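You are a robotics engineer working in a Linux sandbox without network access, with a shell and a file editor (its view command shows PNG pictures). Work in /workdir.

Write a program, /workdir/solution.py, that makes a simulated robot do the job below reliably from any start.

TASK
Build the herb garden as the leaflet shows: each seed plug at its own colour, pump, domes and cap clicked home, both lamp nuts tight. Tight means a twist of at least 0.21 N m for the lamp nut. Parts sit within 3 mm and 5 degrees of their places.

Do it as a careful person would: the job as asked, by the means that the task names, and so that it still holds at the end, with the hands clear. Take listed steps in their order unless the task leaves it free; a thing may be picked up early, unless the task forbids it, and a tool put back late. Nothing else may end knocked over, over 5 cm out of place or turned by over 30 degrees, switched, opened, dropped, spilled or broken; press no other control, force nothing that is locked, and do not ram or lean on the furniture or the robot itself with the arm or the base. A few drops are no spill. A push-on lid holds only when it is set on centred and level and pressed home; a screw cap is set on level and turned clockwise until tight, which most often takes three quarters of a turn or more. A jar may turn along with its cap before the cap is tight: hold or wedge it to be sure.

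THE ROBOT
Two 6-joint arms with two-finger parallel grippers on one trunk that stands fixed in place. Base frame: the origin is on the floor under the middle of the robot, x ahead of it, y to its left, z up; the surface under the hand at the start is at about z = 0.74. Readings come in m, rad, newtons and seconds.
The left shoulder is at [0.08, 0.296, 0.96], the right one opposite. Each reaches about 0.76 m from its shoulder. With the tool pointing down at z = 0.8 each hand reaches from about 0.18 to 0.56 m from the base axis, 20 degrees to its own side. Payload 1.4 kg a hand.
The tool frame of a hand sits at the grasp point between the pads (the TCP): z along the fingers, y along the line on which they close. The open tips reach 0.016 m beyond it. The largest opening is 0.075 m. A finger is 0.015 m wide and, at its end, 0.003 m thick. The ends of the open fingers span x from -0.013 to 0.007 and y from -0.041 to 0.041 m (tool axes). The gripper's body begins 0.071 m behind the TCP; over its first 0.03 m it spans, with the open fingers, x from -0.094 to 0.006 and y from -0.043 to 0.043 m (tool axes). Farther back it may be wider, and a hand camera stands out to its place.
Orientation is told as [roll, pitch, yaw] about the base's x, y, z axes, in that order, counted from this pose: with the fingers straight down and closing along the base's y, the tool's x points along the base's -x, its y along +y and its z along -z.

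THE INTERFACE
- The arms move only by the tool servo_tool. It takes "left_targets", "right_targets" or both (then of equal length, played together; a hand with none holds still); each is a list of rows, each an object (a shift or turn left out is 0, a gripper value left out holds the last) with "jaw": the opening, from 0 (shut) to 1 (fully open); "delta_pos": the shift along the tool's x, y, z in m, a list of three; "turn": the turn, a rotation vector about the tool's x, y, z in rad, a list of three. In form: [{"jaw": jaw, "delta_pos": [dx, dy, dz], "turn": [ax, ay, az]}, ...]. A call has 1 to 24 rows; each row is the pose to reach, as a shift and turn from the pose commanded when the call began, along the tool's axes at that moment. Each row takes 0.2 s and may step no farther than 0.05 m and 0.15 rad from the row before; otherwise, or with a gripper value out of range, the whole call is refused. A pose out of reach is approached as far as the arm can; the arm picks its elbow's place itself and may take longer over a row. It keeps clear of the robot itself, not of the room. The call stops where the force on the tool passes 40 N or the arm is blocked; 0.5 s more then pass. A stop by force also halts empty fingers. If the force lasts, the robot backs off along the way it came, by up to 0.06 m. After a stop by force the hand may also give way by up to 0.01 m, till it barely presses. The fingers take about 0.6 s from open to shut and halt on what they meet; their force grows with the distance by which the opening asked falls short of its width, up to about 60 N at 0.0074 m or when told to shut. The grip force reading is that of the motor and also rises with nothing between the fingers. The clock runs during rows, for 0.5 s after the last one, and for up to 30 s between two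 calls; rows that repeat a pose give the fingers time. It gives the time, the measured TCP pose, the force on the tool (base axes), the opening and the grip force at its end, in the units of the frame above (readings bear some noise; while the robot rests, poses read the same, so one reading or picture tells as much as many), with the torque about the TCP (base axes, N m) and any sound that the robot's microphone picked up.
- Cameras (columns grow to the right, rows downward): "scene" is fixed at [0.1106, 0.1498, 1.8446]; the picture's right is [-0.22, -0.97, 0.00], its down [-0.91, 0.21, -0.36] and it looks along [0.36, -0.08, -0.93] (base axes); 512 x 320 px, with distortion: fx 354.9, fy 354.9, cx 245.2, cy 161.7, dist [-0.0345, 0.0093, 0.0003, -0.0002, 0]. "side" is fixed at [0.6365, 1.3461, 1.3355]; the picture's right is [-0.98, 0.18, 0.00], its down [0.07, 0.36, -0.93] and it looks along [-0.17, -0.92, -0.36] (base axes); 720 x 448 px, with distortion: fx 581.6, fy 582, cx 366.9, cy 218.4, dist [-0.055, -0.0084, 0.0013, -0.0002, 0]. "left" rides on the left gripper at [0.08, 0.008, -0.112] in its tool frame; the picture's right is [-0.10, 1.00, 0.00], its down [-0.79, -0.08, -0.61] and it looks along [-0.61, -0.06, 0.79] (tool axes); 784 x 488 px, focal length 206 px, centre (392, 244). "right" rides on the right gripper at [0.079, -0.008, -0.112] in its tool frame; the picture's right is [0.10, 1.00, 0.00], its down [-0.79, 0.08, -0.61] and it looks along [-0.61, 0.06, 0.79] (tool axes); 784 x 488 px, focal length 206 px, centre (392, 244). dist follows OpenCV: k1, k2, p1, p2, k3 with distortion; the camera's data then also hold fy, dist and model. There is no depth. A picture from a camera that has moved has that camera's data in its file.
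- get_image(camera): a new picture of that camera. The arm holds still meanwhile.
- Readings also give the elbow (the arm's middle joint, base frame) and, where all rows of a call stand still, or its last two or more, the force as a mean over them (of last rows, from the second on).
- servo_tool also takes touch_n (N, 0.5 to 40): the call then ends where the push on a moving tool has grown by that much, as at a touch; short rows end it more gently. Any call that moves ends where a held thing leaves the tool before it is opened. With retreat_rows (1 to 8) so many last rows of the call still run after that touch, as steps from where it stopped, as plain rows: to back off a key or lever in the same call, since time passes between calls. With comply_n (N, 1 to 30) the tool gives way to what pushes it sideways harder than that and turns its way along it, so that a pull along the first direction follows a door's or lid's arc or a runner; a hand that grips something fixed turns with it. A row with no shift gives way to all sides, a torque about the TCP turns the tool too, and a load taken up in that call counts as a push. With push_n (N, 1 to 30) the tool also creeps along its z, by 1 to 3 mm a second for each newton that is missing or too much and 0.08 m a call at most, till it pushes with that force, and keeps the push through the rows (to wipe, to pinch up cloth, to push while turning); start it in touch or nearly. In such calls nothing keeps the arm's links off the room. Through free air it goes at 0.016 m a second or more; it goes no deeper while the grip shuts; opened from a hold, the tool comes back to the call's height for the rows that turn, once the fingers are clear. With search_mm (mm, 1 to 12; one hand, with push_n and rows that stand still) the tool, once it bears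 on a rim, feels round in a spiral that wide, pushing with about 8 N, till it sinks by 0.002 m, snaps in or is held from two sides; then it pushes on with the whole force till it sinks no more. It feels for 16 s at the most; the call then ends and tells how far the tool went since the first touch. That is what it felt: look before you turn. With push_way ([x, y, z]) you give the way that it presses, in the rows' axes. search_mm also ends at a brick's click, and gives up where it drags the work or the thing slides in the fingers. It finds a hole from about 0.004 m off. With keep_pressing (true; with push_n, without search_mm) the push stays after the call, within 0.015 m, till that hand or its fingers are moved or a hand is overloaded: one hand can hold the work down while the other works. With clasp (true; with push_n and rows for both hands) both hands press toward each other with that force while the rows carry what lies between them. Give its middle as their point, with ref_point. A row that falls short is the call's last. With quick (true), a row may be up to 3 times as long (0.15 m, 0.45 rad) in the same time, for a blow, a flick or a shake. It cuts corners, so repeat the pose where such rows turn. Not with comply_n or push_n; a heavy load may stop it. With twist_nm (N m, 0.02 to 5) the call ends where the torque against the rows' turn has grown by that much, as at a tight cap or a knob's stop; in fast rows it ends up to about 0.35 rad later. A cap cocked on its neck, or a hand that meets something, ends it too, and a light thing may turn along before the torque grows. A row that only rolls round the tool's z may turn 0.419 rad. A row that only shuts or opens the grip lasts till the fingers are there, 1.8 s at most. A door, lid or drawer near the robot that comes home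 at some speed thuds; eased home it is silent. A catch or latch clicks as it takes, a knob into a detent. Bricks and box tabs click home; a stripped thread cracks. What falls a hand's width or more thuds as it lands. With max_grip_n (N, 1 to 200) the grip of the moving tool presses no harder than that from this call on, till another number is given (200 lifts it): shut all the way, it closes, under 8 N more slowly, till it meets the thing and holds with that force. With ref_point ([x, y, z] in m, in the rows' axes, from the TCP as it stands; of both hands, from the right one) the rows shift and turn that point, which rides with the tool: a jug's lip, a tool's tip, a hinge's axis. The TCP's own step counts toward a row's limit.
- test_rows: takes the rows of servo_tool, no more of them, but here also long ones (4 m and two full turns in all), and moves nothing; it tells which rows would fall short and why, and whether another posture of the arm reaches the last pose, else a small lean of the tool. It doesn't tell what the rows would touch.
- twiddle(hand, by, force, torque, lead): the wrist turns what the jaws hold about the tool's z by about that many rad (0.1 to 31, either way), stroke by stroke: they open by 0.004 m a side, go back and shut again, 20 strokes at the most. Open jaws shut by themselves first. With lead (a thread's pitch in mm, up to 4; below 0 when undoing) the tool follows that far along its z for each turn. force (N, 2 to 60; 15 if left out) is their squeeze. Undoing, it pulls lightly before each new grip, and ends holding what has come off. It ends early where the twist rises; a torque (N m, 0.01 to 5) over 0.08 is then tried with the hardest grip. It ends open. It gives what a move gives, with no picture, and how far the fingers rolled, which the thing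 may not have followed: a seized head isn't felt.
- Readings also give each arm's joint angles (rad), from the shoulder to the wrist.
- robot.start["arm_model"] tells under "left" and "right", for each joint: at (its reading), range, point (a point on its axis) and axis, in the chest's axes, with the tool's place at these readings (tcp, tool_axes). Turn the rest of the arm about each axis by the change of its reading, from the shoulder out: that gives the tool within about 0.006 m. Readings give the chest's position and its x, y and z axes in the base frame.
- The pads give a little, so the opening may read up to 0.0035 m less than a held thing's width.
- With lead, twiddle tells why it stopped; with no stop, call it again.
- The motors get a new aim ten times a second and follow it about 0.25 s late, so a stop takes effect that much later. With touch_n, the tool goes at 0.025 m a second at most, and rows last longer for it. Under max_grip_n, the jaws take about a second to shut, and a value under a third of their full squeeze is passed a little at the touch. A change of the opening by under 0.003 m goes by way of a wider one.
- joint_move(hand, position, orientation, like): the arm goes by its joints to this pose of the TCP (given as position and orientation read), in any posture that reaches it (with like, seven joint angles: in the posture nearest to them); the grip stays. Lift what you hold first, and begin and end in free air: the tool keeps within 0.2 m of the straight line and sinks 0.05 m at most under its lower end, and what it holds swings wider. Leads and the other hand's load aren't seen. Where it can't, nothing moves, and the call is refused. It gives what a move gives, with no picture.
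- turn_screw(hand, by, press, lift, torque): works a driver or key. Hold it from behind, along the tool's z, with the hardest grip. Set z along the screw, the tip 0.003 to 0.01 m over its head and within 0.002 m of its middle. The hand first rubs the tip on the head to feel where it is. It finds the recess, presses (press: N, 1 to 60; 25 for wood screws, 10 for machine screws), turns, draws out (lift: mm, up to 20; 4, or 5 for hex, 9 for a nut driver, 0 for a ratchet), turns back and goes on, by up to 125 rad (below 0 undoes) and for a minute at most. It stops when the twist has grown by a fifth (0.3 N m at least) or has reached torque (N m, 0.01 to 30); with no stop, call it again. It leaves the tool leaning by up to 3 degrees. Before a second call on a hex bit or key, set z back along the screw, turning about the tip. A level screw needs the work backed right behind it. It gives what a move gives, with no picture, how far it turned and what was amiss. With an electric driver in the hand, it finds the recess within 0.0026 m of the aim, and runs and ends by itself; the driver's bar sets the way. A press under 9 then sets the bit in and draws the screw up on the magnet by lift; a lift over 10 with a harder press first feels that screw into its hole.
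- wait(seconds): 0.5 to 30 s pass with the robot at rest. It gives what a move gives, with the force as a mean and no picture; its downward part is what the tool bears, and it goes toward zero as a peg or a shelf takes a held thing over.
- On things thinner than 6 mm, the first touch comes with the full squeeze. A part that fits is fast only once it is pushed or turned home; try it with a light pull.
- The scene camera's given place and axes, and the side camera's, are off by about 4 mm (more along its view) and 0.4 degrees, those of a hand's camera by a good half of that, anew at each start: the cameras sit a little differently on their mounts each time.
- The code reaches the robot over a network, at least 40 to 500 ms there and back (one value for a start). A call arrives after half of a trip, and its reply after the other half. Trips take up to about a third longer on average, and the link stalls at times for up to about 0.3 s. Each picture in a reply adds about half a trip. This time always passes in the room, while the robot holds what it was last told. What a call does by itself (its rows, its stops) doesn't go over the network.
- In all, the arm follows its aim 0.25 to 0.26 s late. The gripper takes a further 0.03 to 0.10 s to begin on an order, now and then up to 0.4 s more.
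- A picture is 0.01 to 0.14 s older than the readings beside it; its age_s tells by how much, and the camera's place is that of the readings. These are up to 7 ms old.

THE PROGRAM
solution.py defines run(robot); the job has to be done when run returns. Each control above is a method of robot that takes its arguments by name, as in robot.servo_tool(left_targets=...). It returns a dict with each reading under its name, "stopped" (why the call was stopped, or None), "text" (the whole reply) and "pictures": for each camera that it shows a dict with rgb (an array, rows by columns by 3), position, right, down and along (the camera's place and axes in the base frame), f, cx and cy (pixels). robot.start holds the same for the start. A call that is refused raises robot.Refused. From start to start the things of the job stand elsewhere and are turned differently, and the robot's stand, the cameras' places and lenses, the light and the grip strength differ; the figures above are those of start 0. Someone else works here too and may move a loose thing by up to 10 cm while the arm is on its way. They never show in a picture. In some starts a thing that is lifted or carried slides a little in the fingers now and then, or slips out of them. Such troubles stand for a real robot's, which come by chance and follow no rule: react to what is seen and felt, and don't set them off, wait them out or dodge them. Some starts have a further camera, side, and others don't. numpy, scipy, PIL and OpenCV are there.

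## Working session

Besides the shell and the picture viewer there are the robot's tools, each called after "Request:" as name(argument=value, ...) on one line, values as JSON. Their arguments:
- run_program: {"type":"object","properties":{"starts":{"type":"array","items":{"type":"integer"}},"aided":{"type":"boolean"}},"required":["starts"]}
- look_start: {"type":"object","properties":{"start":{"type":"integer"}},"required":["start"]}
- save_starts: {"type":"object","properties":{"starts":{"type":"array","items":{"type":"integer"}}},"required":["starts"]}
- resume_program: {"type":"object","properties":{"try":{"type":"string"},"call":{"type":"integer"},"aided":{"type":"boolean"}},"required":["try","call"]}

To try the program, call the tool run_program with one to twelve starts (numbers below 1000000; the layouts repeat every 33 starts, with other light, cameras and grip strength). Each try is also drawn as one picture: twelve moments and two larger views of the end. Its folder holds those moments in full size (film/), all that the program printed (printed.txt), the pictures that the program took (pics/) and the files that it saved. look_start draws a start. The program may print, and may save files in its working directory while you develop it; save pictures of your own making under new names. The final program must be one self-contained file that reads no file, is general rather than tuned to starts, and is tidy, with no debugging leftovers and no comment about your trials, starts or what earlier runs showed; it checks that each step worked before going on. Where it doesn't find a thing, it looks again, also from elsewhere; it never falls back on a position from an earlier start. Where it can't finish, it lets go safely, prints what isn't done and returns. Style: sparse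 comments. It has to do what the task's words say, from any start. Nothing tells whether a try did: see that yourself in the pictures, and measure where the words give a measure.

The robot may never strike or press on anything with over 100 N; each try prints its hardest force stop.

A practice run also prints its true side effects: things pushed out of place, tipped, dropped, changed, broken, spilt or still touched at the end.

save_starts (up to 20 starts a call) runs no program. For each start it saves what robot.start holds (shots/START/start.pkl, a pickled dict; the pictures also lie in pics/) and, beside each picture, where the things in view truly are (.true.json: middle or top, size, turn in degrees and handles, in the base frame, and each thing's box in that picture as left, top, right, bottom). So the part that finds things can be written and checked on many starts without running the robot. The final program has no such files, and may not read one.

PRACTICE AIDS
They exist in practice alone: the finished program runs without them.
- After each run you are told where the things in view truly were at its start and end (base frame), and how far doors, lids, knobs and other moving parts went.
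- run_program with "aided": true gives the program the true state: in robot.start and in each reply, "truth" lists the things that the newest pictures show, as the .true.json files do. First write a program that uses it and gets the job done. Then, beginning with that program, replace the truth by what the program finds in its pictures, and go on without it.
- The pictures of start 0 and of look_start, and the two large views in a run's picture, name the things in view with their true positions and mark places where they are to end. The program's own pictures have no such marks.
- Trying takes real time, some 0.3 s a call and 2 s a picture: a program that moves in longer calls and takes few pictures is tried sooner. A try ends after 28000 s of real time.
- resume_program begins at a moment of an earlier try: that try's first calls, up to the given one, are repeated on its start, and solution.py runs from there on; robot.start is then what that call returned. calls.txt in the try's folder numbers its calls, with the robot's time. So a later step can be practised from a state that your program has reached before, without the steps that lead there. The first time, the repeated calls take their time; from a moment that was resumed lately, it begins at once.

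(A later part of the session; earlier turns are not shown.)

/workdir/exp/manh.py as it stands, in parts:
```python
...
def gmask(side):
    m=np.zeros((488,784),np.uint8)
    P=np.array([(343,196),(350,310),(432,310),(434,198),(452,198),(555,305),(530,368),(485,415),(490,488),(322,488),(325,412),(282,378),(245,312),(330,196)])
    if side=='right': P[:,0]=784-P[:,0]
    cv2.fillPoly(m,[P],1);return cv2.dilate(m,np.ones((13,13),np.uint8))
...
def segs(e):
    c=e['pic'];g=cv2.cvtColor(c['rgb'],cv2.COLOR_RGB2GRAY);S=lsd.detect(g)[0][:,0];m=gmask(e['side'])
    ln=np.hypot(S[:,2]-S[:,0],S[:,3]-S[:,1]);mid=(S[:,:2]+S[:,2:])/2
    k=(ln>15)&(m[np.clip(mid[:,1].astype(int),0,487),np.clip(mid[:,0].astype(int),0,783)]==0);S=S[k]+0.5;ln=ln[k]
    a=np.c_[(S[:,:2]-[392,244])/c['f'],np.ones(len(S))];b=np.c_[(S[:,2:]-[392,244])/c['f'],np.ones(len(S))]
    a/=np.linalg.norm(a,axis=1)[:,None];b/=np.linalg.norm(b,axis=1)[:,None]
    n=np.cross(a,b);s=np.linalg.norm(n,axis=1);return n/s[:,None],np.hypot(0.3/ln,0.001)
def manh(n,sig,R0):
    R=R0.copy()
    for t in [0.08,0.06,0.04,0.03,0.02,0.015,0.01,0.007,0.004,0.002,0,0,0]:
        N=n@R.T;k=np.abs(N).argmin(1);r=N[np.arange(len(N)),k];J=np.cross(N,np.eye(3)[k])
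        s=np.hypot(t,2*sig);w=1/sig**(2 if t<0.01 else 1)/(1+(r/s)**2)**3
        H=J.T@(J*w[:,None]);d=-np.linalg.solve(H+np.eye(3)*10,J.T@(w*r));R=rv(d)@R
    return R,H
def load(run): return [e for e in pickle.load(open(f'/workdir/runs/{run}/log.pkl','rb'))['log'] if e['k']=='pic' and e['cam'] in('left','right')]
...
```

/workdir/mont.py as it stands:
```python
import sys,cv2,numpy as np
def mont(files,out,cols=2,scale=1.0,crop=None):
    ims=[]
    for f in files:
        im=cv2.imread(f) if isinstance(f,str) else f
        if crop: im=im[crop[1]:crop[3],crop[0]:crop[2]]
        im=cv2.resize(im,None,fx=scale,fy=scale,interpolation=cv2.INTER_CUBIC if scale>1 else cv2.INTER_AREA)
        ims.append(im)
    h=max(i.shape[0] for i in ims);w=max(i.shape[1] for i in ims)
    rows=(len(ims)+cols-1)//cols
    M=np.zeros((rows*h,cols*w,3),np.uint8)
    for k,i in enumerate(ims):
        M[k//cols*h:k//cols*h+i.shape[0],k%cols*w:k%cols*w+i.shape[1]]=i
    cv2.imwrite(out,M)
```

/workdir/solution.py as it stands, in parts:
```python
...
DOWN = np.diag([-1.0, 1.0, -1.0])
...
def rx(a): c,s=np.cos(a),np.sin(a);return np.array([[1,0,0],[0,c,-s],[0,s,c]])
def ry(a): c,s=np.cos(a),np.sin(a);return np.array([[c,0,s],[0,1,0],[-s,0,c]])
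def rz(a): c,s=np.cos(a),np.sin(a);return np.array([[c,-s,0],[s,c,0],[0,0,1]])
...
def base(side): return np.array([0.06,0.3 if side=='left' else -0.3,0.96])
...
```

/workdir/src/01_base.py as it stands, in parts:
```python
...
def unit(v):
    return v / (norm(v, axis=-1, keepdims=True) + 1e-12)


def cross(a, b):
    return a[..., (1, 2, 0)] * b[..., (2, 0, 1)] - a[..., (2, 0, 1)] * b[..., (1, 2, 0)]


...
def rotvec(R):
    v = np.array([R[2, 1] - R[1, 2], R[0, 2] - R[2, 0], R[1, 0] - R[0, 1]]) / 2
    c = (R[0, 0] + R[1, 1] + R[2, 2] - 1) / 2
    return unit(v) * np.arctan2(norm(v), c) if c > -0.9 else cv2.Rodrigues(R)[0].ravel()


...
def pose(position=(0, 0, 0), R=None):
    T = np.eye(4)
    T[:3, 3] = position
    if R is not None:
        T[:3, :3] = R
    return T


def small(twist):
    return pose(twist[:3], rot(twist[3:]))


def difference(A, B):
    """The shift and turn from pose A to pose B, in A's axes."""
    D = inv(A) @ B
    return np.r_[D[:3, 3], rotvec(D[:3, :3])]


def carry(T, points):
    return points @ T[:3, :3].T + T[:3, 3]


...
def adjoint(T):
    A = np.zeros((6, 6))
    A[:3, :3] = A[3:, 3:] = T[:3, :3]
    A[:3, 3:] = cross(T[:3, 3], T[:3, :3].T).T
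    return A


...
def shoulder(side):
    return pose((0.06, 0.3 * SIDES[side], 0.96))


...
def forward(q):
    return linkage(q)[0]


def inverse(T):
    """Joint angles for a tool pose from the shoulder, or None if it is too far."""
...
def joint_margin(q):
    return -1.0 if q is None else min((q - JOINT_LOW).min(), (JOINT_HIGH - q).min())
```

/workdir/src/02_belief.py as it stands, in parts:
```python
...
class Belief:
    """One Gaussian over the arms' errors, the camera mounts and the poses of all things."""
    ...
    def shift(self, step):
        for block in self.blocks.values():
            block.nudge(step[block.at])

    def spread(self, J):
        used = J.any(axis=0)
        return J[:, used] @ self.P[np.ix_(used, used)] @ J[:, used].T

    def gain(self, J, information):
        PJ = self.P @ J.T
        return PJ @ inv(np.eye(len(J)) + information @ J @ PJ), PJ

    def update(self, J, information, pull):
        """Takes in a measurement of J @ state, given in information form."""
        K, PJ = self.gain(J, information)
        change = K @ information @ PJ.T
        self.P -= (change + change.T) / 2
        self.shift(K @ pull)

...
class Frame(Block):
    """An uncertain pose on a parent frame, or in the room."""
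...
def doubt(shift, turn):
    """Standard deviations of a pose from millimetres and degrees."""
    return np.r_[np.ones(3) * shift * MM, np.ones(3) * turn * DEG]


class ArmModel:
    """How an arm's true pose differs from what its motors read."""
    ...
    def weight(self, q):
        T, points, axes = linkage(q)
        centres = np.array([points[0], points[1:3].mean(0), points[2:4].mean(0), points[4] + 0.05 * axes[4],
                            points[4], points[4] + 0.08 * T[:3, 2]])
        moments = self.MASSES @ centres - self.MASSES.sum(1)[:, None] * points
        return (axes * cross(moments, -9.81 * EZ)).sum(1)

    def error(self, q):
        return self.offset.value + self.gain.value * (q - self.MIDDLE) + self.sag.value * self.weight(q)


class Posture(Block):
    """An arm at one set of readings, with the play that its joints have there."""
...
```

```bash
cd /workdir/src && cat > 05_view.py <<'EOF'
# ---------------------------------------------------------------- pictures

class View:
    """A hand camera's picture, tied to the posture in which it was taken."""

    def __init__(self, arm, picture):
        self.arm, self.posture, self.width = arm, arm.posture, arm.width
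        self.rgb = np.ascontiguousarray(picture['rgb'], np.uint8)
        self.focal = picture['f']
        self.middle = np.array([picture['cx'], picture['cy']]) - 0.5

    @property
    def T(self):
        return self.posture.T @ self.arm.camera.local

    def jacobian(self):
        return self.arm.camera.jacobian(self.posture)

    def pixels(self, points):
        """Projects points given in the camera's axes."""
        return points[..., :2] / np.maximum(points[..., 2:], 1e-4) * self.focal + self.middle

    def rays(self, pixels):
        flat = (pixels - self.middle) / self.focal
        return unit(np.concatenate([flat, np.ones_like(flat[..., :1])], axis=-1))
EOF
cat > 08_arm.py <<'EOF'
# ---------------------------------------------------------------- arms

class Arm:
    """One arm: what it was told, what it reads and where its hand truly is."""

    FRICTION = np.array([6, 18, 15, 14, 14, 13]) * 0.001

    def __init__(self, robot, belief, side):
        self.side, self.sign = side, SIDES[side]
        self.model = ArmModel(belief, side)
        self.posture = self.held = None
        self.aim = self.angles(robot.start)
        self.read(robot.start)
        picture = robot.get_image(camera=side)['pictures'][side]
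        lens = pose(picture['position'], rot(rotvec(np.c_[picture['right'], picture['down'], picture['along']])))
        self.camera = Frame(belief, inv(shoulder(side) @ forward(self.q)) @ lens, doubt(2.5, 0.25), self)

    def angles(self, reply):
        q, s = reply[self.side + '_joint angles'], self.sign
        return np.array([-s * q[0], q[1], q[3], q[4], s * (q[5] - np.pi / 2), s * q[6]])

    def read(self, reply):
        self.q = self.angles(reply)
        self.width = reply[self.side + '_width']
        self.force = np.array(reply.get(self.side + '_mean force', reply[self.side + '_contact_force']))
        self.torque = np.array(reply[self.side + '_wrist_torque'])
        if not self.posture or (self.q != self.posture.q).any():
            drive = np.clip((self.aim - self.q) / (0.7 * self.FRICTION), -1, 1)
            drive[4] = np.clip(drive[4] - self.model.weight(self.q)[4] / 0.06, -1, 1)
            self.posture = Posture(self.model, self.q, drive, self.posture)

    @property
    def T(self):
        return self.posture.T

    def jacobian(self):
        return self.posture.jacobian()

    def predict(self, q):
        return self.model.base.T @ forward(q + self.model.error(q) + self.posture.value)

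    def solve(self, T):
        """The readings at which the hand truly has this pose, or None."""
        true = inverse(inv(self.model.base.T) @ T)
        if true is None:
            return None
        q = true - self.model.error(true - self.model.offset.value) - self.posture.value
        return q if joint_margin(q) >= 0 else None

    def rows(self, aims, width=None):
        start = forward(self.aim)
        jaw = {} if width is None else {'jaw': float(np.clip(width / 0.075, 0, 1))}
        steps = [difference(start, forward(q)) for q in aims]
        return [dict(delta_pos=step[:3].tolist(), turn=step[3:].tolist(), **jaw) for step in steps]


def sweep(start, end, shift=0.04, turn=0.12):
    """Joint angles from start to end, in steps that a row allows."""
    for n in itertools.count(1):
        way = np.linspace(start, end, n + 1)
        poses = [forward(q) for q in way]
        steps = np.array([difference(a, b) for a, b in zip(poses, poses[1:])])
        if norm(steps[:, :3], axis=1).max() <= shift and norm(steps[:, 3:], axis=1).max() <= turn:
            return list(way[1:])


class Body:
    """Both arms and the calls that drive them."""

    def __init__(self, robot):
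        self.robot = robot
        self.belief = Belief()
        self.arms = self.left, self.right = [Arm(robot, self.belief, side) for side in SIDES]

    def play(self, ways, width=None, **options):
        count = max(len(way) for way in ways.values())
        ways = {arm: list(way) + [way[-1]] * (count - len(way)) for arm, way in ways.items()}
        for first in range(0, count, 24):
            part = {arm: way[first:first + 24] for arm, way in ways.items()}
            targets = {arm.side + '_targets': arm.rows(way, width) for arm, way in part.items()}
            reply = self.robot.servo_tool(**targets, **options)
            for arm, way in part.items():
                arm.aim = arm.angles(reply) if reply['stopped'] else way[-1]
            for arm in self.arms:
                arm.read(reply)
            if reply['stopped']:
                break
        return reply

    def picture(self, arm):
        return View(arm, self.robot.get_image(camera=arm.side)['pictures'][arm.side])
EOF
cat > ../dev.py <<'EOF'


# ---- development harness
import pickle, time, sys, traceback
np.set_printoptions(precision=4, suppress=True, linewidth=170)
class Recorder:
    def __init__(s, robot):
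        s._r = robot; s.start = robot.start; s.Refused = robot.Refused; s._f = open('log.pkl', 'wb'); s.n = 0; s.t = 0
        s._put('start', {}, robot.start)
    def _put(s, name, kw, r):
        r = dict(r); r['pictures'] = {k: {a: b for a, b in v.items() if a != 'rgb'} for k, v in (r.get('pictures') or {}).items()}
        s.t = r.get('time_s', s.t)
        pickle.dump((name, kw, r), s._f); s._f.flush()
    def __getattr__(s, name):
        f = getattr(s._r, name)
        def call(**kw):
            r = f(**kw); s.n += 1; s._put(name, kw, r); return r
        return call
_REC = None
_DBG = None
def dbg(*a):
    global _DBG
    if _DBG is None: _DBG = open('dbg.txt', 'w')
    print('[%d %.0fs]' % (_REC.n, _REC.t) if _REC else '', *a, file=_DBG, flush=True)
_run = globals().get('run')
def run(robot):
    global _REC
    _REC = Recorder(robot)
    try: (globals().get('main') or _run)(_REC)
    except Exception: dbg(traceback.format_exc()); print(traceback.format_exc()[-700:])
    dbg('cpu', time.process_time())
EOF
cat > ../build.py <<'EOF'
"""build.py [experiment.py | final]: concatenates src into solution.py"""
import glob, sys, re
def source(): return '\n\n'.join(open(f).read() for f in sorted(glob.glob('/workdir/src/[0-9]*.py')))
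if __name__ == '__main__':
    s = source(); a = sys.argv[1:]
    if a == ['final']: s = ''.join(l for l in s.splitlines(True) if not re.match(r'\s*dbg\w*\(', l))
    else: s += open('/workdir/dev.py').read() + ''.join(open(f).read() for f in a)
    compile(s, 'solution.py', 'exec'); open('/workdir/solution.py', 'w').write(s); print(s.count('\n'), 'lines')
EOF
cat > ../off.py <<'EOF'
"""offline helpers: loads src, replays logs"""
import glob, pickle, sys, time
for _f in sorted(glob.glob('/workdir/src/[0-9]*.py')): exec(compile(open(_f).read(), _f, 'exec'))
np.set_printoptions(precision=4, suppress=True, linewidth=170)
from mont import mont
def dbg(*a): print(*a)
def readlog(run):
    f = open(f'/workdir/runs/{run}/log.pkl', 'rb'); L = []
    while True:
        try: L.append(pickle.load(f))
        except EOFError: return L
class Replay:
    class Refused(Exception): pass
    def __init__(s, run):
        s.L = readlog(run); s.start = s.L[0][2]; s.n = 0; s.run = run
        k = [i for i, e in enumerate(s.L) if e[0] == 'get_image']
        fs = sorted(glob.glob(f'/workdir/runs/{run}/pics/*.png'), key=lambda f: int(f.split('/')[-1].split('_')[0]))
        s.files = dict(zip(k, fs[-len(k):]))
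    def __getattr__(s, name):
        def call(**kw):
            s.n += 1; nm, k, r = s.L[s.n]; assert nm == name, (s.n, nm, name)
            for v in r['pictures'].values(): v['rgb'] = cv2.imread(s.files[s.n])[..., ::-1]
            return r
        return call
def views_of(run, cls=None, count=999):
    """body and the views of a run, following the logged commands"""
    R = Replay(run); B = (cls or Body)(R); V = []
    while R.n + 1 < len(R.L) and len(V) < count:
        name, kw, r = R.L[R.n + 1]
        if name == 'get_image':
            if kw['camera'] in SIDES: V.append(B.picture(getattr(B, kw['camera']))); V[-1].others = {a: (a.posture, a.width) for a in B.arms}; V[-1].n = R.n
            else: R.n += 1
            continue
        R.n += 1
        for a in B.arms:
            rows = kw.get(a.side + '_targets')
            if r['stopped']: a.aim = a.angles(r)
            elif rows: a.aim = inverse(forward(a.aim) @ small(np.r_[rows[-1]['delta_pos'], rows[-1]['turn']]))
            a.read(r)
    return B, V
EOF
cat > ../exp/e1.py <<'EOF'
SURVEY = np.array([(0.0, 0.12, 1.27, 1.48, 0.0, 0.0), (0.68, 0.47, 1.07, 1.46, -0.28, -0.51), (0.32, 0.58, 0.88, 1.14, -0.12, -0.65),
                   (-0.09, 0.58, 0.92, 1.07, -0.22, 0.41), (-0.71, 0.72, 0.73, 1.21, 0.25, -0.56), (-0.61, 0.41, 1.23, 1.32, 0.1, 0.51), (0.06, 0.16, 1.54, 1.06, 0.0, 0.0)])
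def mirrored(q, arm): return q * [arm.sign, 1, 1, 1, arm.sign, arm.sign]
def survey(B):
    V = []
    for ks in zip((0, 1, 2, 3, 4, 5, 6), (0, 5, 4, 3, 2, 1, 6)):
        ways = {a: sweep(a.aim, mirrored(SURVEY[k], a)) for a, k in zip(B.arms, ks)}
        B.play({a: w + w[-1:] * 2 for a, w in ways.items()})
        V += [B.picture(a) for a in B.arms]
    return V
def tool(p, yaw, lean, roll=0): return pose(p, rz(yaw * DEG) @ ry(-lean * DEG) @ rx(roll * DEG) @ DOWN)
def goto(B, a, T, **k):
    q = a.solve(T)
    if q is None: print('no', T[:3, 3]); return
    B.play({a: sweep(a.aim, q) + [q] * 2}, **k)
def main(robot):
    B = Body(robot); survey(B); L, R = B.arms
    for w in (0.04, 0.0, 0.075):
        B.play({a: [a.aim] * 4 for a in B.arms}, width=w); [B.picture(a) for a in B.arms]
    goto(B, L, tool((0.33, 0.12, 1.0), -90, 40))
    for yaw in (0, 45, 90, 135, -45, -70):
        goto(B, R, tool((0.33, -0.10, 0.97), yaw, 0), width=0.04)
        for p, y in (((0.36, 0.08, 0.97), -45), ((0.24, 0.03, 1.0), -130)):
            goto(B, L, tool(p, y, 40)); B.picture(L)
        B.picture(R)
EOF
cd .. && python build.py exp/e1.py
```

```text
602 lines
```

Request:
run_program(starts=[4,10])

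```text
start 4: the program ran to its end; ended at 89 s after 70 calls; force stops 0; side effects: none; picture: runs/012_start4/film.png
truly, at the start (base frame, m): garden tank middle [0.55, -0.076, 0.775], turned -97.0 degrees; pod deck middle [0.453, 0.197, 0.751], turned -177.0 degrees; pod basket middle [0.297, 0.434, 0.764], turned 41.0 degrees; basil seed plug middle [0.402, -0.341, 0.776], turned -89.0 degrees; pod basket middle [0.432, 0.299, 0.764], turned 73.0 degrees; thyme seed plug middle [0.462, -0.34, 0.776], turned -89.0 degrees; pod basket middle [0.435, 0.41, 0.764], turned 28.0 degrees; dill seed plug middle [0.671, -0.337, 0.77], turned 117.0 degrees; pod basket middle [0.751, 0.292, 0.764], turned -14.0 degrees; chive seed plug middle [0.342, -0.342, 0.776], turned -89.0 degrees; lamp bar middle [0.305, -0.095, 0.748], turned -90.0 degrees; lamp post middle [0.491, -0.514, 0.835], turned -84.0 degrees; lamp post middle [0.575, -0.504, 0.835], turned -84.0 degrees; water pump middle [0.403, 0.016, 0.758], turned -96.0 degrees; pod dome middle [0.339, -0.557, 0.758], turned 165.0 degrees; pod dome middle [0.409, -0.408, 0.758], turned -90.0 degrees
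truly, at the end (base frame, m): garden tank middle [0.55, -0.076, 0.775], turned -97.0 degrees; pod deck middle [0.453, 0.197, 0.751], turned -177.0 degrees; pod basket middle [0.297, 0.434, 0.764], turned 41.0 degrees; basil seed plug middle [0.402, -0.341, 0.776], turned -89.0 degrees; pod basket middle [0.432, 0.299, 0.764], turned 73.0 degrees; thyme seed plug middle [0.462, -0.34, 0.776], turned -89.0 degrees; pod basket middle [0.435, 0.41, 0.764], turned 28.0 degrees; dill seed plug middle [0.671, -0.337, 0.77], turned 117.0 degrees; pod basket middle [0.751, 0.292, 0.764], turned -14.0 degrees; chive seed plug middle [0.342, -0.342, 0.776], turned -89.0 degrees; lamp bar middle [0.305, -0.095, 0.748], turned -90.0 degrees; lamp post middle [0.491, -0.514, 0.835], turned -84.0 degrees; lamp post middle [0.575, -0.504, 0.835], turned -84.0 degrees; water pump middle [0.403, 0.016, 0.758], turned -96.0 degrees; pod dome middle [0.339, -0.557, 0.758], turned 165.0 degrees; pod dome middle [0.409, -0.408, 0.758], turned -90.0 degrees

start 10: the program ran to its end; ended at 88 s after 70 calls; force stops 0; side effects: none; picture: runs/012_start10/film.png
truly, at the start (base frame, m): garden tank middle [0.547, 0.045, 0.775], turned -86.0 degrees; pod deck middle [0.52, 0.337, 0.751], turned -8.0 degrees; pod basket middle [0.578, 0.532, 0.764], turned -51.0 degrees; basil seed plug middle [0.478, -0.178, 0.77], turned 129.0 degrees; pod basket middle [0.38, 0.51, 0.764], turned -70.0 degrees; thyme seed plug middle [0.545, -0.231, 0.776], turned -88.0 degrees; pod basket middle [0.498, 0.464, 0.764], turned 171.0 degrees; dill seed plug middle [0.674, -0.088, 0.77], turned 8.0 degrees; pod basket middle [0.734, 0.425, 0.764], turned -160.0 degrees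; chive seed plug middle [0.379, -0.24, 0.776], turned 63.0 degrees; lamp bar middle [0.358, 0.02, 0.748], turned 90.0 degrees; lamp post middle [0.431, -0.413, 0.835], turned -97.0 degrees; lamp post middle [0.514, -0.424, 0.835], turned -97.0 degrees; water pump middle [0.429, 0.163, 0.758], turned -67.0 degrees; pod dome middle [0.405, -0.331, 0.758], turned -105.0 degrees; pod dome middle [0.489, -0.34, 0.758], turned 84.0 degrees
truly, at the end (base frame, m): garden tank middle [0.547, 0.045, 0.775], turned -86.0 degrees; pod deck middle [0.52, 0.337, 0.751], turned -8.0 degrees; pod basket middle [0.578, 0.532, 0.764], turned -51.0 degrees; basil seed plug middle [0.478, -0.178, 0.77], turned 129.0 degrees; pod basket middle [0.38, 0.51, 0.764], turned -70.0 degrees; thyme seed plug middle [0.545, -0.231, 0.776], turned -88.0 degrees; pod basket middle [0.498, 0.464, 0.764], turned 171.0 degrees; dill seed plug middle [0.674, -0.088, 0.77], turned 8.0 degrees; pod basket middle [0.734, 0.425, 0.764], turned -160.0 degrees; chive seed plug middle [0.379, -0.24, 0.776], turned 63.0 degrees; lamp bar middle [0.358, 0.02, 0.748], turned 90.0 degrees; lamp post middle [0.431, -0.413, 0.835], turned -97.0 degrees; lamp post middle [0.514, -0.424, 0.835], turned -97.0 degrees; water pump middle [0.429, 0.163, 0.758], turned -67.0 degrees; pod dome middle [0.405, -0.331, 0.758], turned -105.0 degrees; pod dome middle [0.489, -0.34, 0.758], turned 84.0 degrees
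```

```bash
cd /workdir && python -c "
from off import *
B,V=views_of('012_start4')
ims=[]
for i,v in enumerate(V):
    im=cv2.rotate(v.rgb[...,::-1],cv2.ROTATE_180).copy();cv2.putText(im,str(i),(10,60),0,2,(0,0,255),4);ims.append(im)
mont(ims[:14]+[ims[i] for i in (20,21,23,24,26,27,29,30,32,33,35)],'v/a.png',5,0.47)
"
```

```text
(no output)
```

View /workdir/v/a.png

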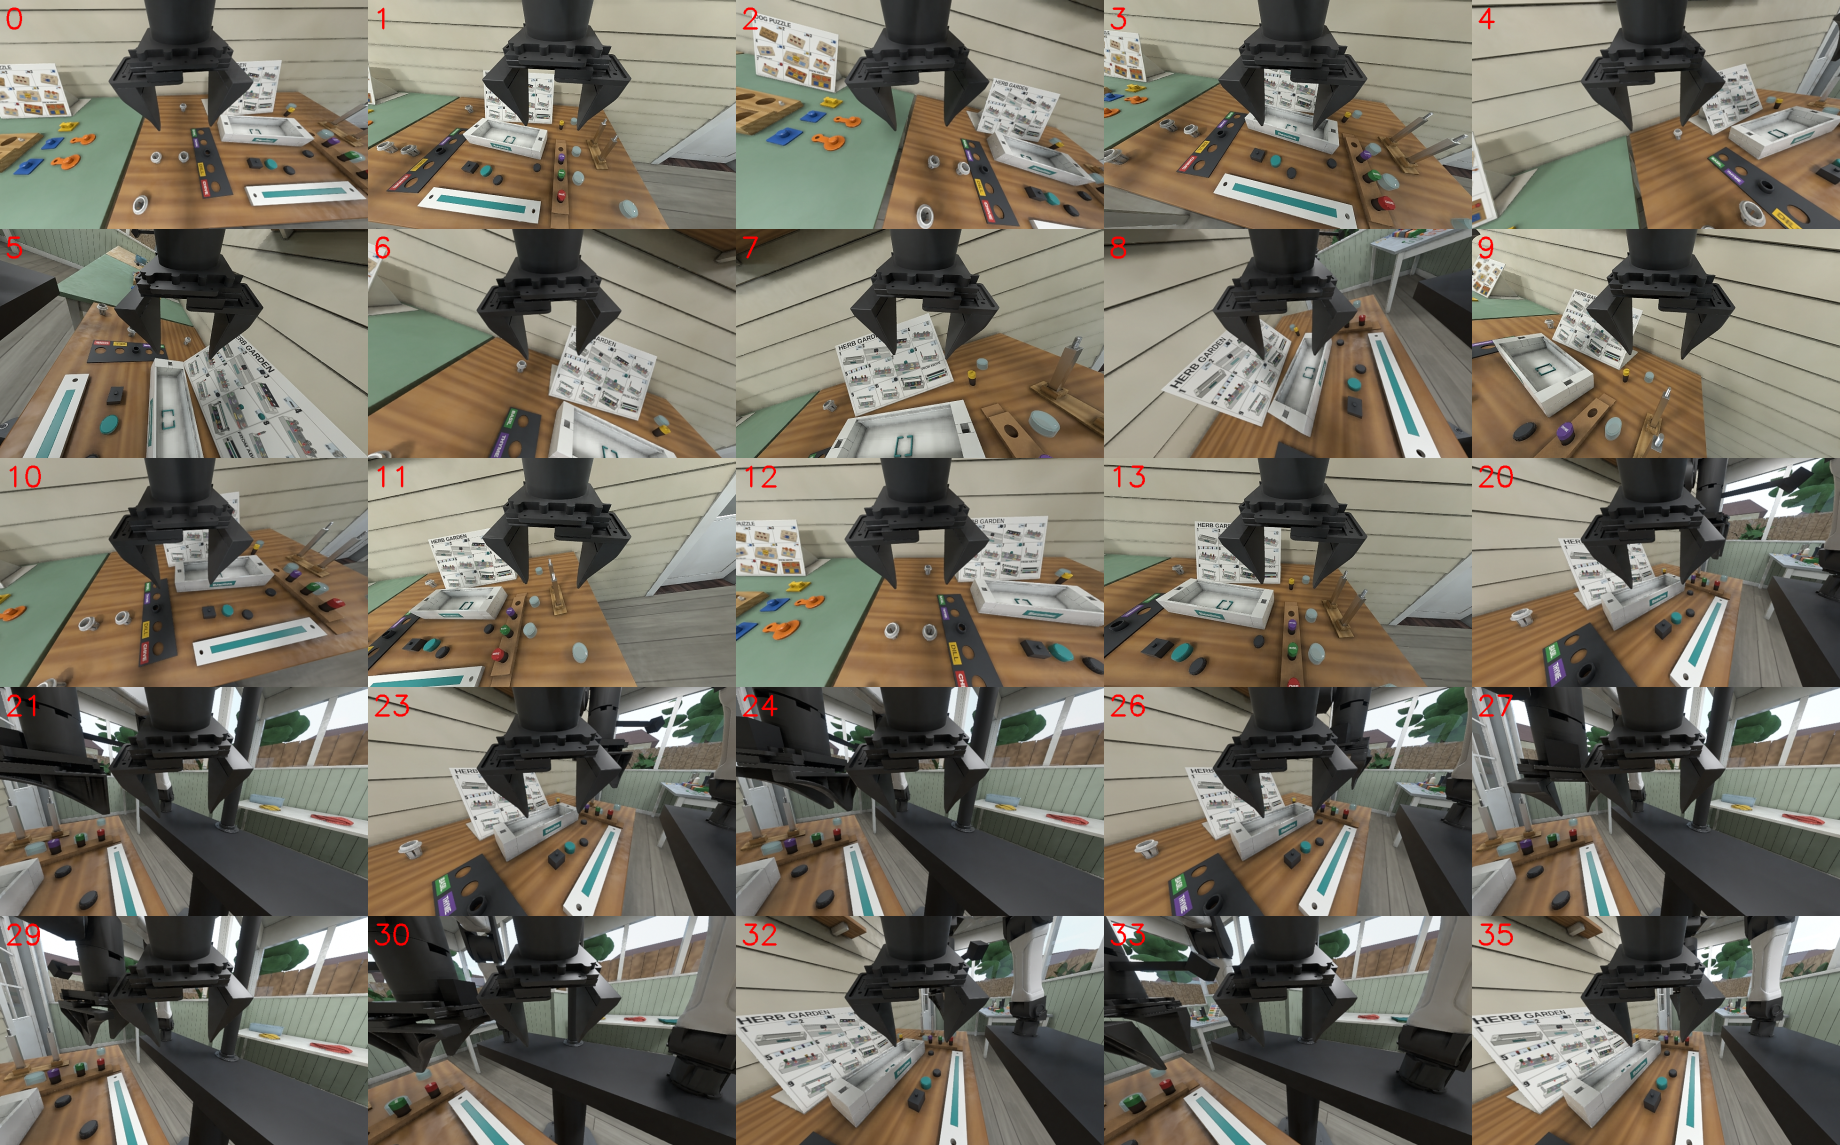

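```bash
cd /workdir && cat > src/06_calib.py <<'EOF'
# ---------------------------------------------------------------- calibration

def features(view):
    """Rays and descriptors of spots, found on the picture as projected onto three fixed planes."""
    sift = cv2.SIFT_create(900, contrastThreshold=0.012, enable_precise_upscale=True)
    grey = cv2.cvtColor(view.rgb, cv2.COLOR_RGB2GRAY)
    lens = np.array([[view.focal, 0, view.middle[0]], [0, view.focal, view.middle[1]], [0, 0, 1]])
    plane = np.array([[270, 0, 400], [0, 270, 400], [0, 0, 1.0]])
    rows, columns = np.indices(grey.shape)
    found = []
    for pitch in (0, 50 * DEG, 90 * DEG):
        to_camera = view.T[:3, :3].T @ ry(-pitch) @ DOWN @ inv(plane)
        H = inv(lens @ to_camera)
        free = ~view.hidden & (H[2, 0] * columns + H[2, 1] * rows + H[2, 2] > 0)
        image = cv2.warpPerspective(grey, H, (800, 800))
        mask = cv2.erode(cv2.warpPerspective(free.astype(np.uint8), H, (800, 800)), np.ones((9, 9), np.uint8))
        spots = list({spot.pt: spot for spot in sift.detect(image, mask) if spot.size < 12}.values())
        for spot in spots:
            spot.angle = 0
        spots, codes = sift.compute(image, spots)
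        if len(spots) < 3:
            found.append(None)
            continue
        rays = unit(np.array([(*spot.pt, 1) for spot in spots]) @ to_camera.T)
        found.append((rays, np.sqrt(codes / codes.sum(1, keepdims=True))))
    return found


def matched_rays(first, second):
    pairs = [np.zeros((0, 6))]
    for a, b in zip(first, second):
        if a and b:
            gap = 2 - 2 * a[1] @ b[1].T
            best, two = gap.argmin(1), np.partition(gap, 1, axis=1)
            good = (two[:, 0] < np.minimum(0.55 * two[:, 1], 0.12)) & (gap.argmin(0)[best] == np.arange(len(best)))
            pairs.append(np.c_[a[0][good], b[0][best[good]]])
    return np.vstack(pairs)


def calibrate(belief, views):
    """Finds the arms' errors for which the rays to matched spots meet. Returns the share that do."""
    found = [features(view) for view in views]
    pairs = [(i, j, matched_rays(found[i], found[j])) for i, j in itertools.combinations(range(len(views)), 2)]
    pairs = [pair for pair in pairs if len(pair[2]) >= 10]
    if not pairs:
        return 0
    total = np.zeros(belief.size)
    for tolerance in np.r_[np.geomspace(0.06, 0.0015, 14), [0.0015] * 4]:
        poses = [view.T for view in views]
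        information, pull, misses = np.zeros((6 * len(views),) * 2), np.zeros(6 * len(views)), []
        for i, j, rays in pairs:
            A, B = poses[i], poses[j]
            a, b, base = rays[:, :3] @ A[:3, :3].T, rays[:, 3:] @ B[:3, :3].T, B[:3, 3] - A[:3, 3]
            across_a, across_b = cross(base, a), cross(base, b)
            scale = np.sqrt(((across_a ** 2).sum(1) + (across_b ** 2).sum(1)) / 2)[:, None]
            miss = (across_a * b).sum(1, keepdims=True) / scale
            by_base = (cross(a, b) - miss * (cross(a, across_a) + cross(b, across_b)) / (2 * scale)) / scale
            by_twist = np.c_[by_base, cross(b, across_a) / scale + cross(B[:3, 3], by_base)]
            J, at = np.c_[-by_twist, by_twist], np.r_[6 * i:6 * i + 6, 6 * j:6 * j + 6]
            weighted = J / (0.003 * (1 + (miss / (2 * tolerance)) ** 2)) ** 2
            information[np.ix_(at, at)] += weighted.T @ J
            pull[at] -= weighted.T @ miss[:, 0]
            misses.extend(miss[:, 0])
        J = np.vstack([view.jacobian() for view in views])
        step = belief.gain(J, information)[0] @ (pull + information @ J @ total) - total
        belief.shift(step)
        total += step
    belief.update(J, information, 0 * pull)
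    dbg('calibrated', len(pairs), len(misses), np.median(np.abs(misses)))
    return np.mean(np.abs(misses) < 0.004)
EOF
cat > /tmp/t1.py <<'EOF'
import sys;sys.path.insert(0,'/workdir');sys.path.insert(0,'/workdir/exp')
import manh
from off import *
for run in sys.argv[1:]:
    B,V=views_of(run)
    for v in V: v.hidden=manh.gmask(v.arm.side)>0
    t=time.time();print(calibrate(B.belief,V[:14]),time.time()-t)
    for a in B.arms:
        print(a.model.offset.value/DEG,difference(shoulder(a.side),a.model.base.T),a.camera.local[:3,3])
    for v in V[:14:3]+V[20:24]:
        R,H=manh.manh(*manh.segs(dict(side=v.arm.side,pic=dict(rgb=v.rgb,f=v.focal))),v.T[:3,:3])
        s=np.sqrt(np.diag(B.belief.spread(adjoint(inv(pose(v.T[:3,3])))@v.jacobian())))
        s2=np.sqrt(np.diag(B.belief.spread(adjoint(inv(pose(v.T[:3,3])))@(v.jacobian()-V[1].jacobian()))))
        print((rotvec(R@v.T[:3,:3].T)/DEG).round(2),(s*1000).round(1),(s2*1000).round(1))
EOF
python /tmp/t1.py 012_start4 012_start10
```

```text
calibrated 79 6203 0.0006106968452897195
0.826374334999194 11.026360034942627
[-0.0521  0.7624 -0.0309  5.7546 -0.4921  2.8059] [ 0.0096  0.0027 -0.0078  0.0022 -0.0126 -0.0003] [ 0.0789  0.0088 -0.1139]
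[ 0.3601  0.4944 -0.0647  2.2032 -1.38   -0.9437] [-0.0019 -0.0027 -0.0045 -0.0014 -0.0115  0.0031] [ 0.0797 -0.0079 -0.1132]
[ 0.08 -0.28 -0.1 ] [5.6 5.3 5.5 4.4 4.9 7. ] [0.9 1.8 1.1 1.5 2.1 1.2]
[ 0.17 -0.45 -0.12] [5.2 5.2 5.5 4.6 4.9 7. ] [0.5 0.8 0.6 1.1 1.4 0.9]
[ 0.11 -0.24 -0.01] [5.4 5.6 5.6 4.4 5.1 7.1] [0.8 1.6 0.9 1.5 2.4 1.4]
[ 0.14  0.17 -0.11] [6.2 5.7 6.  4.4 5.1 7.1] [0.6 0.6 0.9 1.1 1.7 1.2]
[ 0.08 -0.05  0.05] [5.6 5.3 5.6 4.4 4.9 7. ] [0.7 1.8 1.  1.5 2.1 1.2]
[-0.57 -0.24  0.25] [5.3 5.3 5.5 5.7 6.6 7.5] [1.2 1.9 1.3 4.  5.  3.1]
[-0.34 -0.34  0.01] [5.3 5.5 5.5 7.3 6.7 7.7] [2.  1.9 1.2 6.3 5.8 3.7]
[ 0.16 -0.49 -0.  ] [5.2 5.2 5.5 5.2 5.6 7.5] [0.8 0.8 0.7 2.9 3.3 2.8]
[-0.66 -0.29  0.14] [5.3 5.3 5.5 5.8 6.6 7.5] [1.2 1.9 1.3 4.1 5.  3.1]
calibrated 86 5499 0.0006720717301683564
0.8501545735588288 8.66222357749939
[-0.1796 -0.7006  0.885  -0.0458 -0.2512 -3.4692] [ 0.0018 -0.0005 -0.0053 -0.0007 -0.0095 -0.0015] [ 0.0793  0.0077 -0.1104]
[ 0.0602  0.3533  0.1312  1.9216 -0.6943 -2.4235] [ 0.0063  0.0005 -0.0065  0.0005 -0.0145  0.0005] [ 0.079  -0.0062 -0.1152]
[ 0.09 -0.19  0.13] [5.6 5.3 5.5 4.4 4.9 7. ] [0.7 1.8 1.2 1.5 2.  1.3]
[ 0.05 -0.47 -0.01] [5.2 5.2 5.4 4.6 4.9 7. ] [0.5 0.7 0.6 1.1 1.2 0.8]
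[ 0.05 -0.44  0.18] [5.4 5.6 5.6 4.4 4.9 7.1] [0.7 1.6 0.9 1.4 2.  1.5]
[ 0.04  1.01 -0.04] [6.2 5.7 5.9 4.5 5.1 7. ] [0.6 0.6 0.9 1.  1.5 1.1]
[ 0.04 -0.17  0.07] [5.6 5.3 5.6 4.4 5.  7. ] [0.6 1.8 1.2 1.5 2.  1.4]
[-0.12 -0.14  0.25] [5.3 5.3 5.5 5.7 6.6 7.5] [1.2 1.7 1.5 4.  4.9 3.1]
[ 0.05 -0.09  0.18] [5.2 5.5 5.5 7.4 6.7 7.7] [1.8 1.9 1.3 6.4 5.8 3.6]
[-0.03 -0.71  0.16] [5.2 5.2 5.5 5.2 5.6 7.5] [0.8 0.8 0.8 2.9 3.2 2.8]
[-0.64 -0.48  0.13] [5.3 5.3 5.5 5.8 6.6 7.5] [1.2 1.8 1.5 4.1 4.9 3.1]
```

```bash
cd /workdir && cat >> off.py <<'EOF'
def ortho(v, F, w, h, s=0.0002, grid=0.01, gamma=0.6):
    """picture on the xy plane of pose F (x right, y down)"""
    a, b = np.meshgrid(np.arange(-w / 2, w / 2, s), np.arange(-h / 2, h / 2, s))
    im = cv2.remap(v.rgb[..., ::-1], v.pixels(carry(inv(v.T) @ F, np.dstack([a, b, 0 * a]))).astype(np.float32), None, cv2.INTER_CUBIC)
    im = (255 * (im / 255.) ** gamma).astype(np.uint8)
    for x in np.arange(-30, 31) * grid:
        for y in np.arange(-30, 31) * grid: cv2.circle(im, (int((x + w / 2) / s), int((y + h / 2) / s)), 3 if x == y == 0 else 1, (0, 0, 255), -1)
    return im
EOF
cat > /tmp/t2.py <<'EOF'
import sys;sys.path.insert(0,'/workdir');sys.path.insert(0,'/workdir/exp')
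import manh
from off import *
B,V=views_of('012_start4')
for v in V: v.hidden=manh.gmask(v.arm.side)>0
calibrate(B.belief,V[:14]+V[20:23]+V[25:26])
XZ=np.c_[EX,EZ,-EY];YZ=np.c_[EY,EZ,EX]
ims=[]
for i,y in ((21,0.02),(24,0.02)):
    ims.append(ortho(V[i],V[i].others[B.right][0].T@pose((0,y,-0.08),XZ),0.24,0.22,0.0004))
for i in (27,):
    ims.append(ortho(V[i],V[i].others[B.right][0].T@pose((0,0,-0.08),YZ),0.24,0.22,0.0004))
for i,y in ((18,0.0375),(18,-0.0375),(19,0.0375)):
    ims.append(ortho(V[i],V[i].posture.T@pose((-0.04,y,-0.03),XZ),0.12,0.11,0.0002))
mont(ims,'v/a.png',3)
EOF
python /tmp/t2.py
```

```text
calibrated 117 8141 0.0006183550913320059
```

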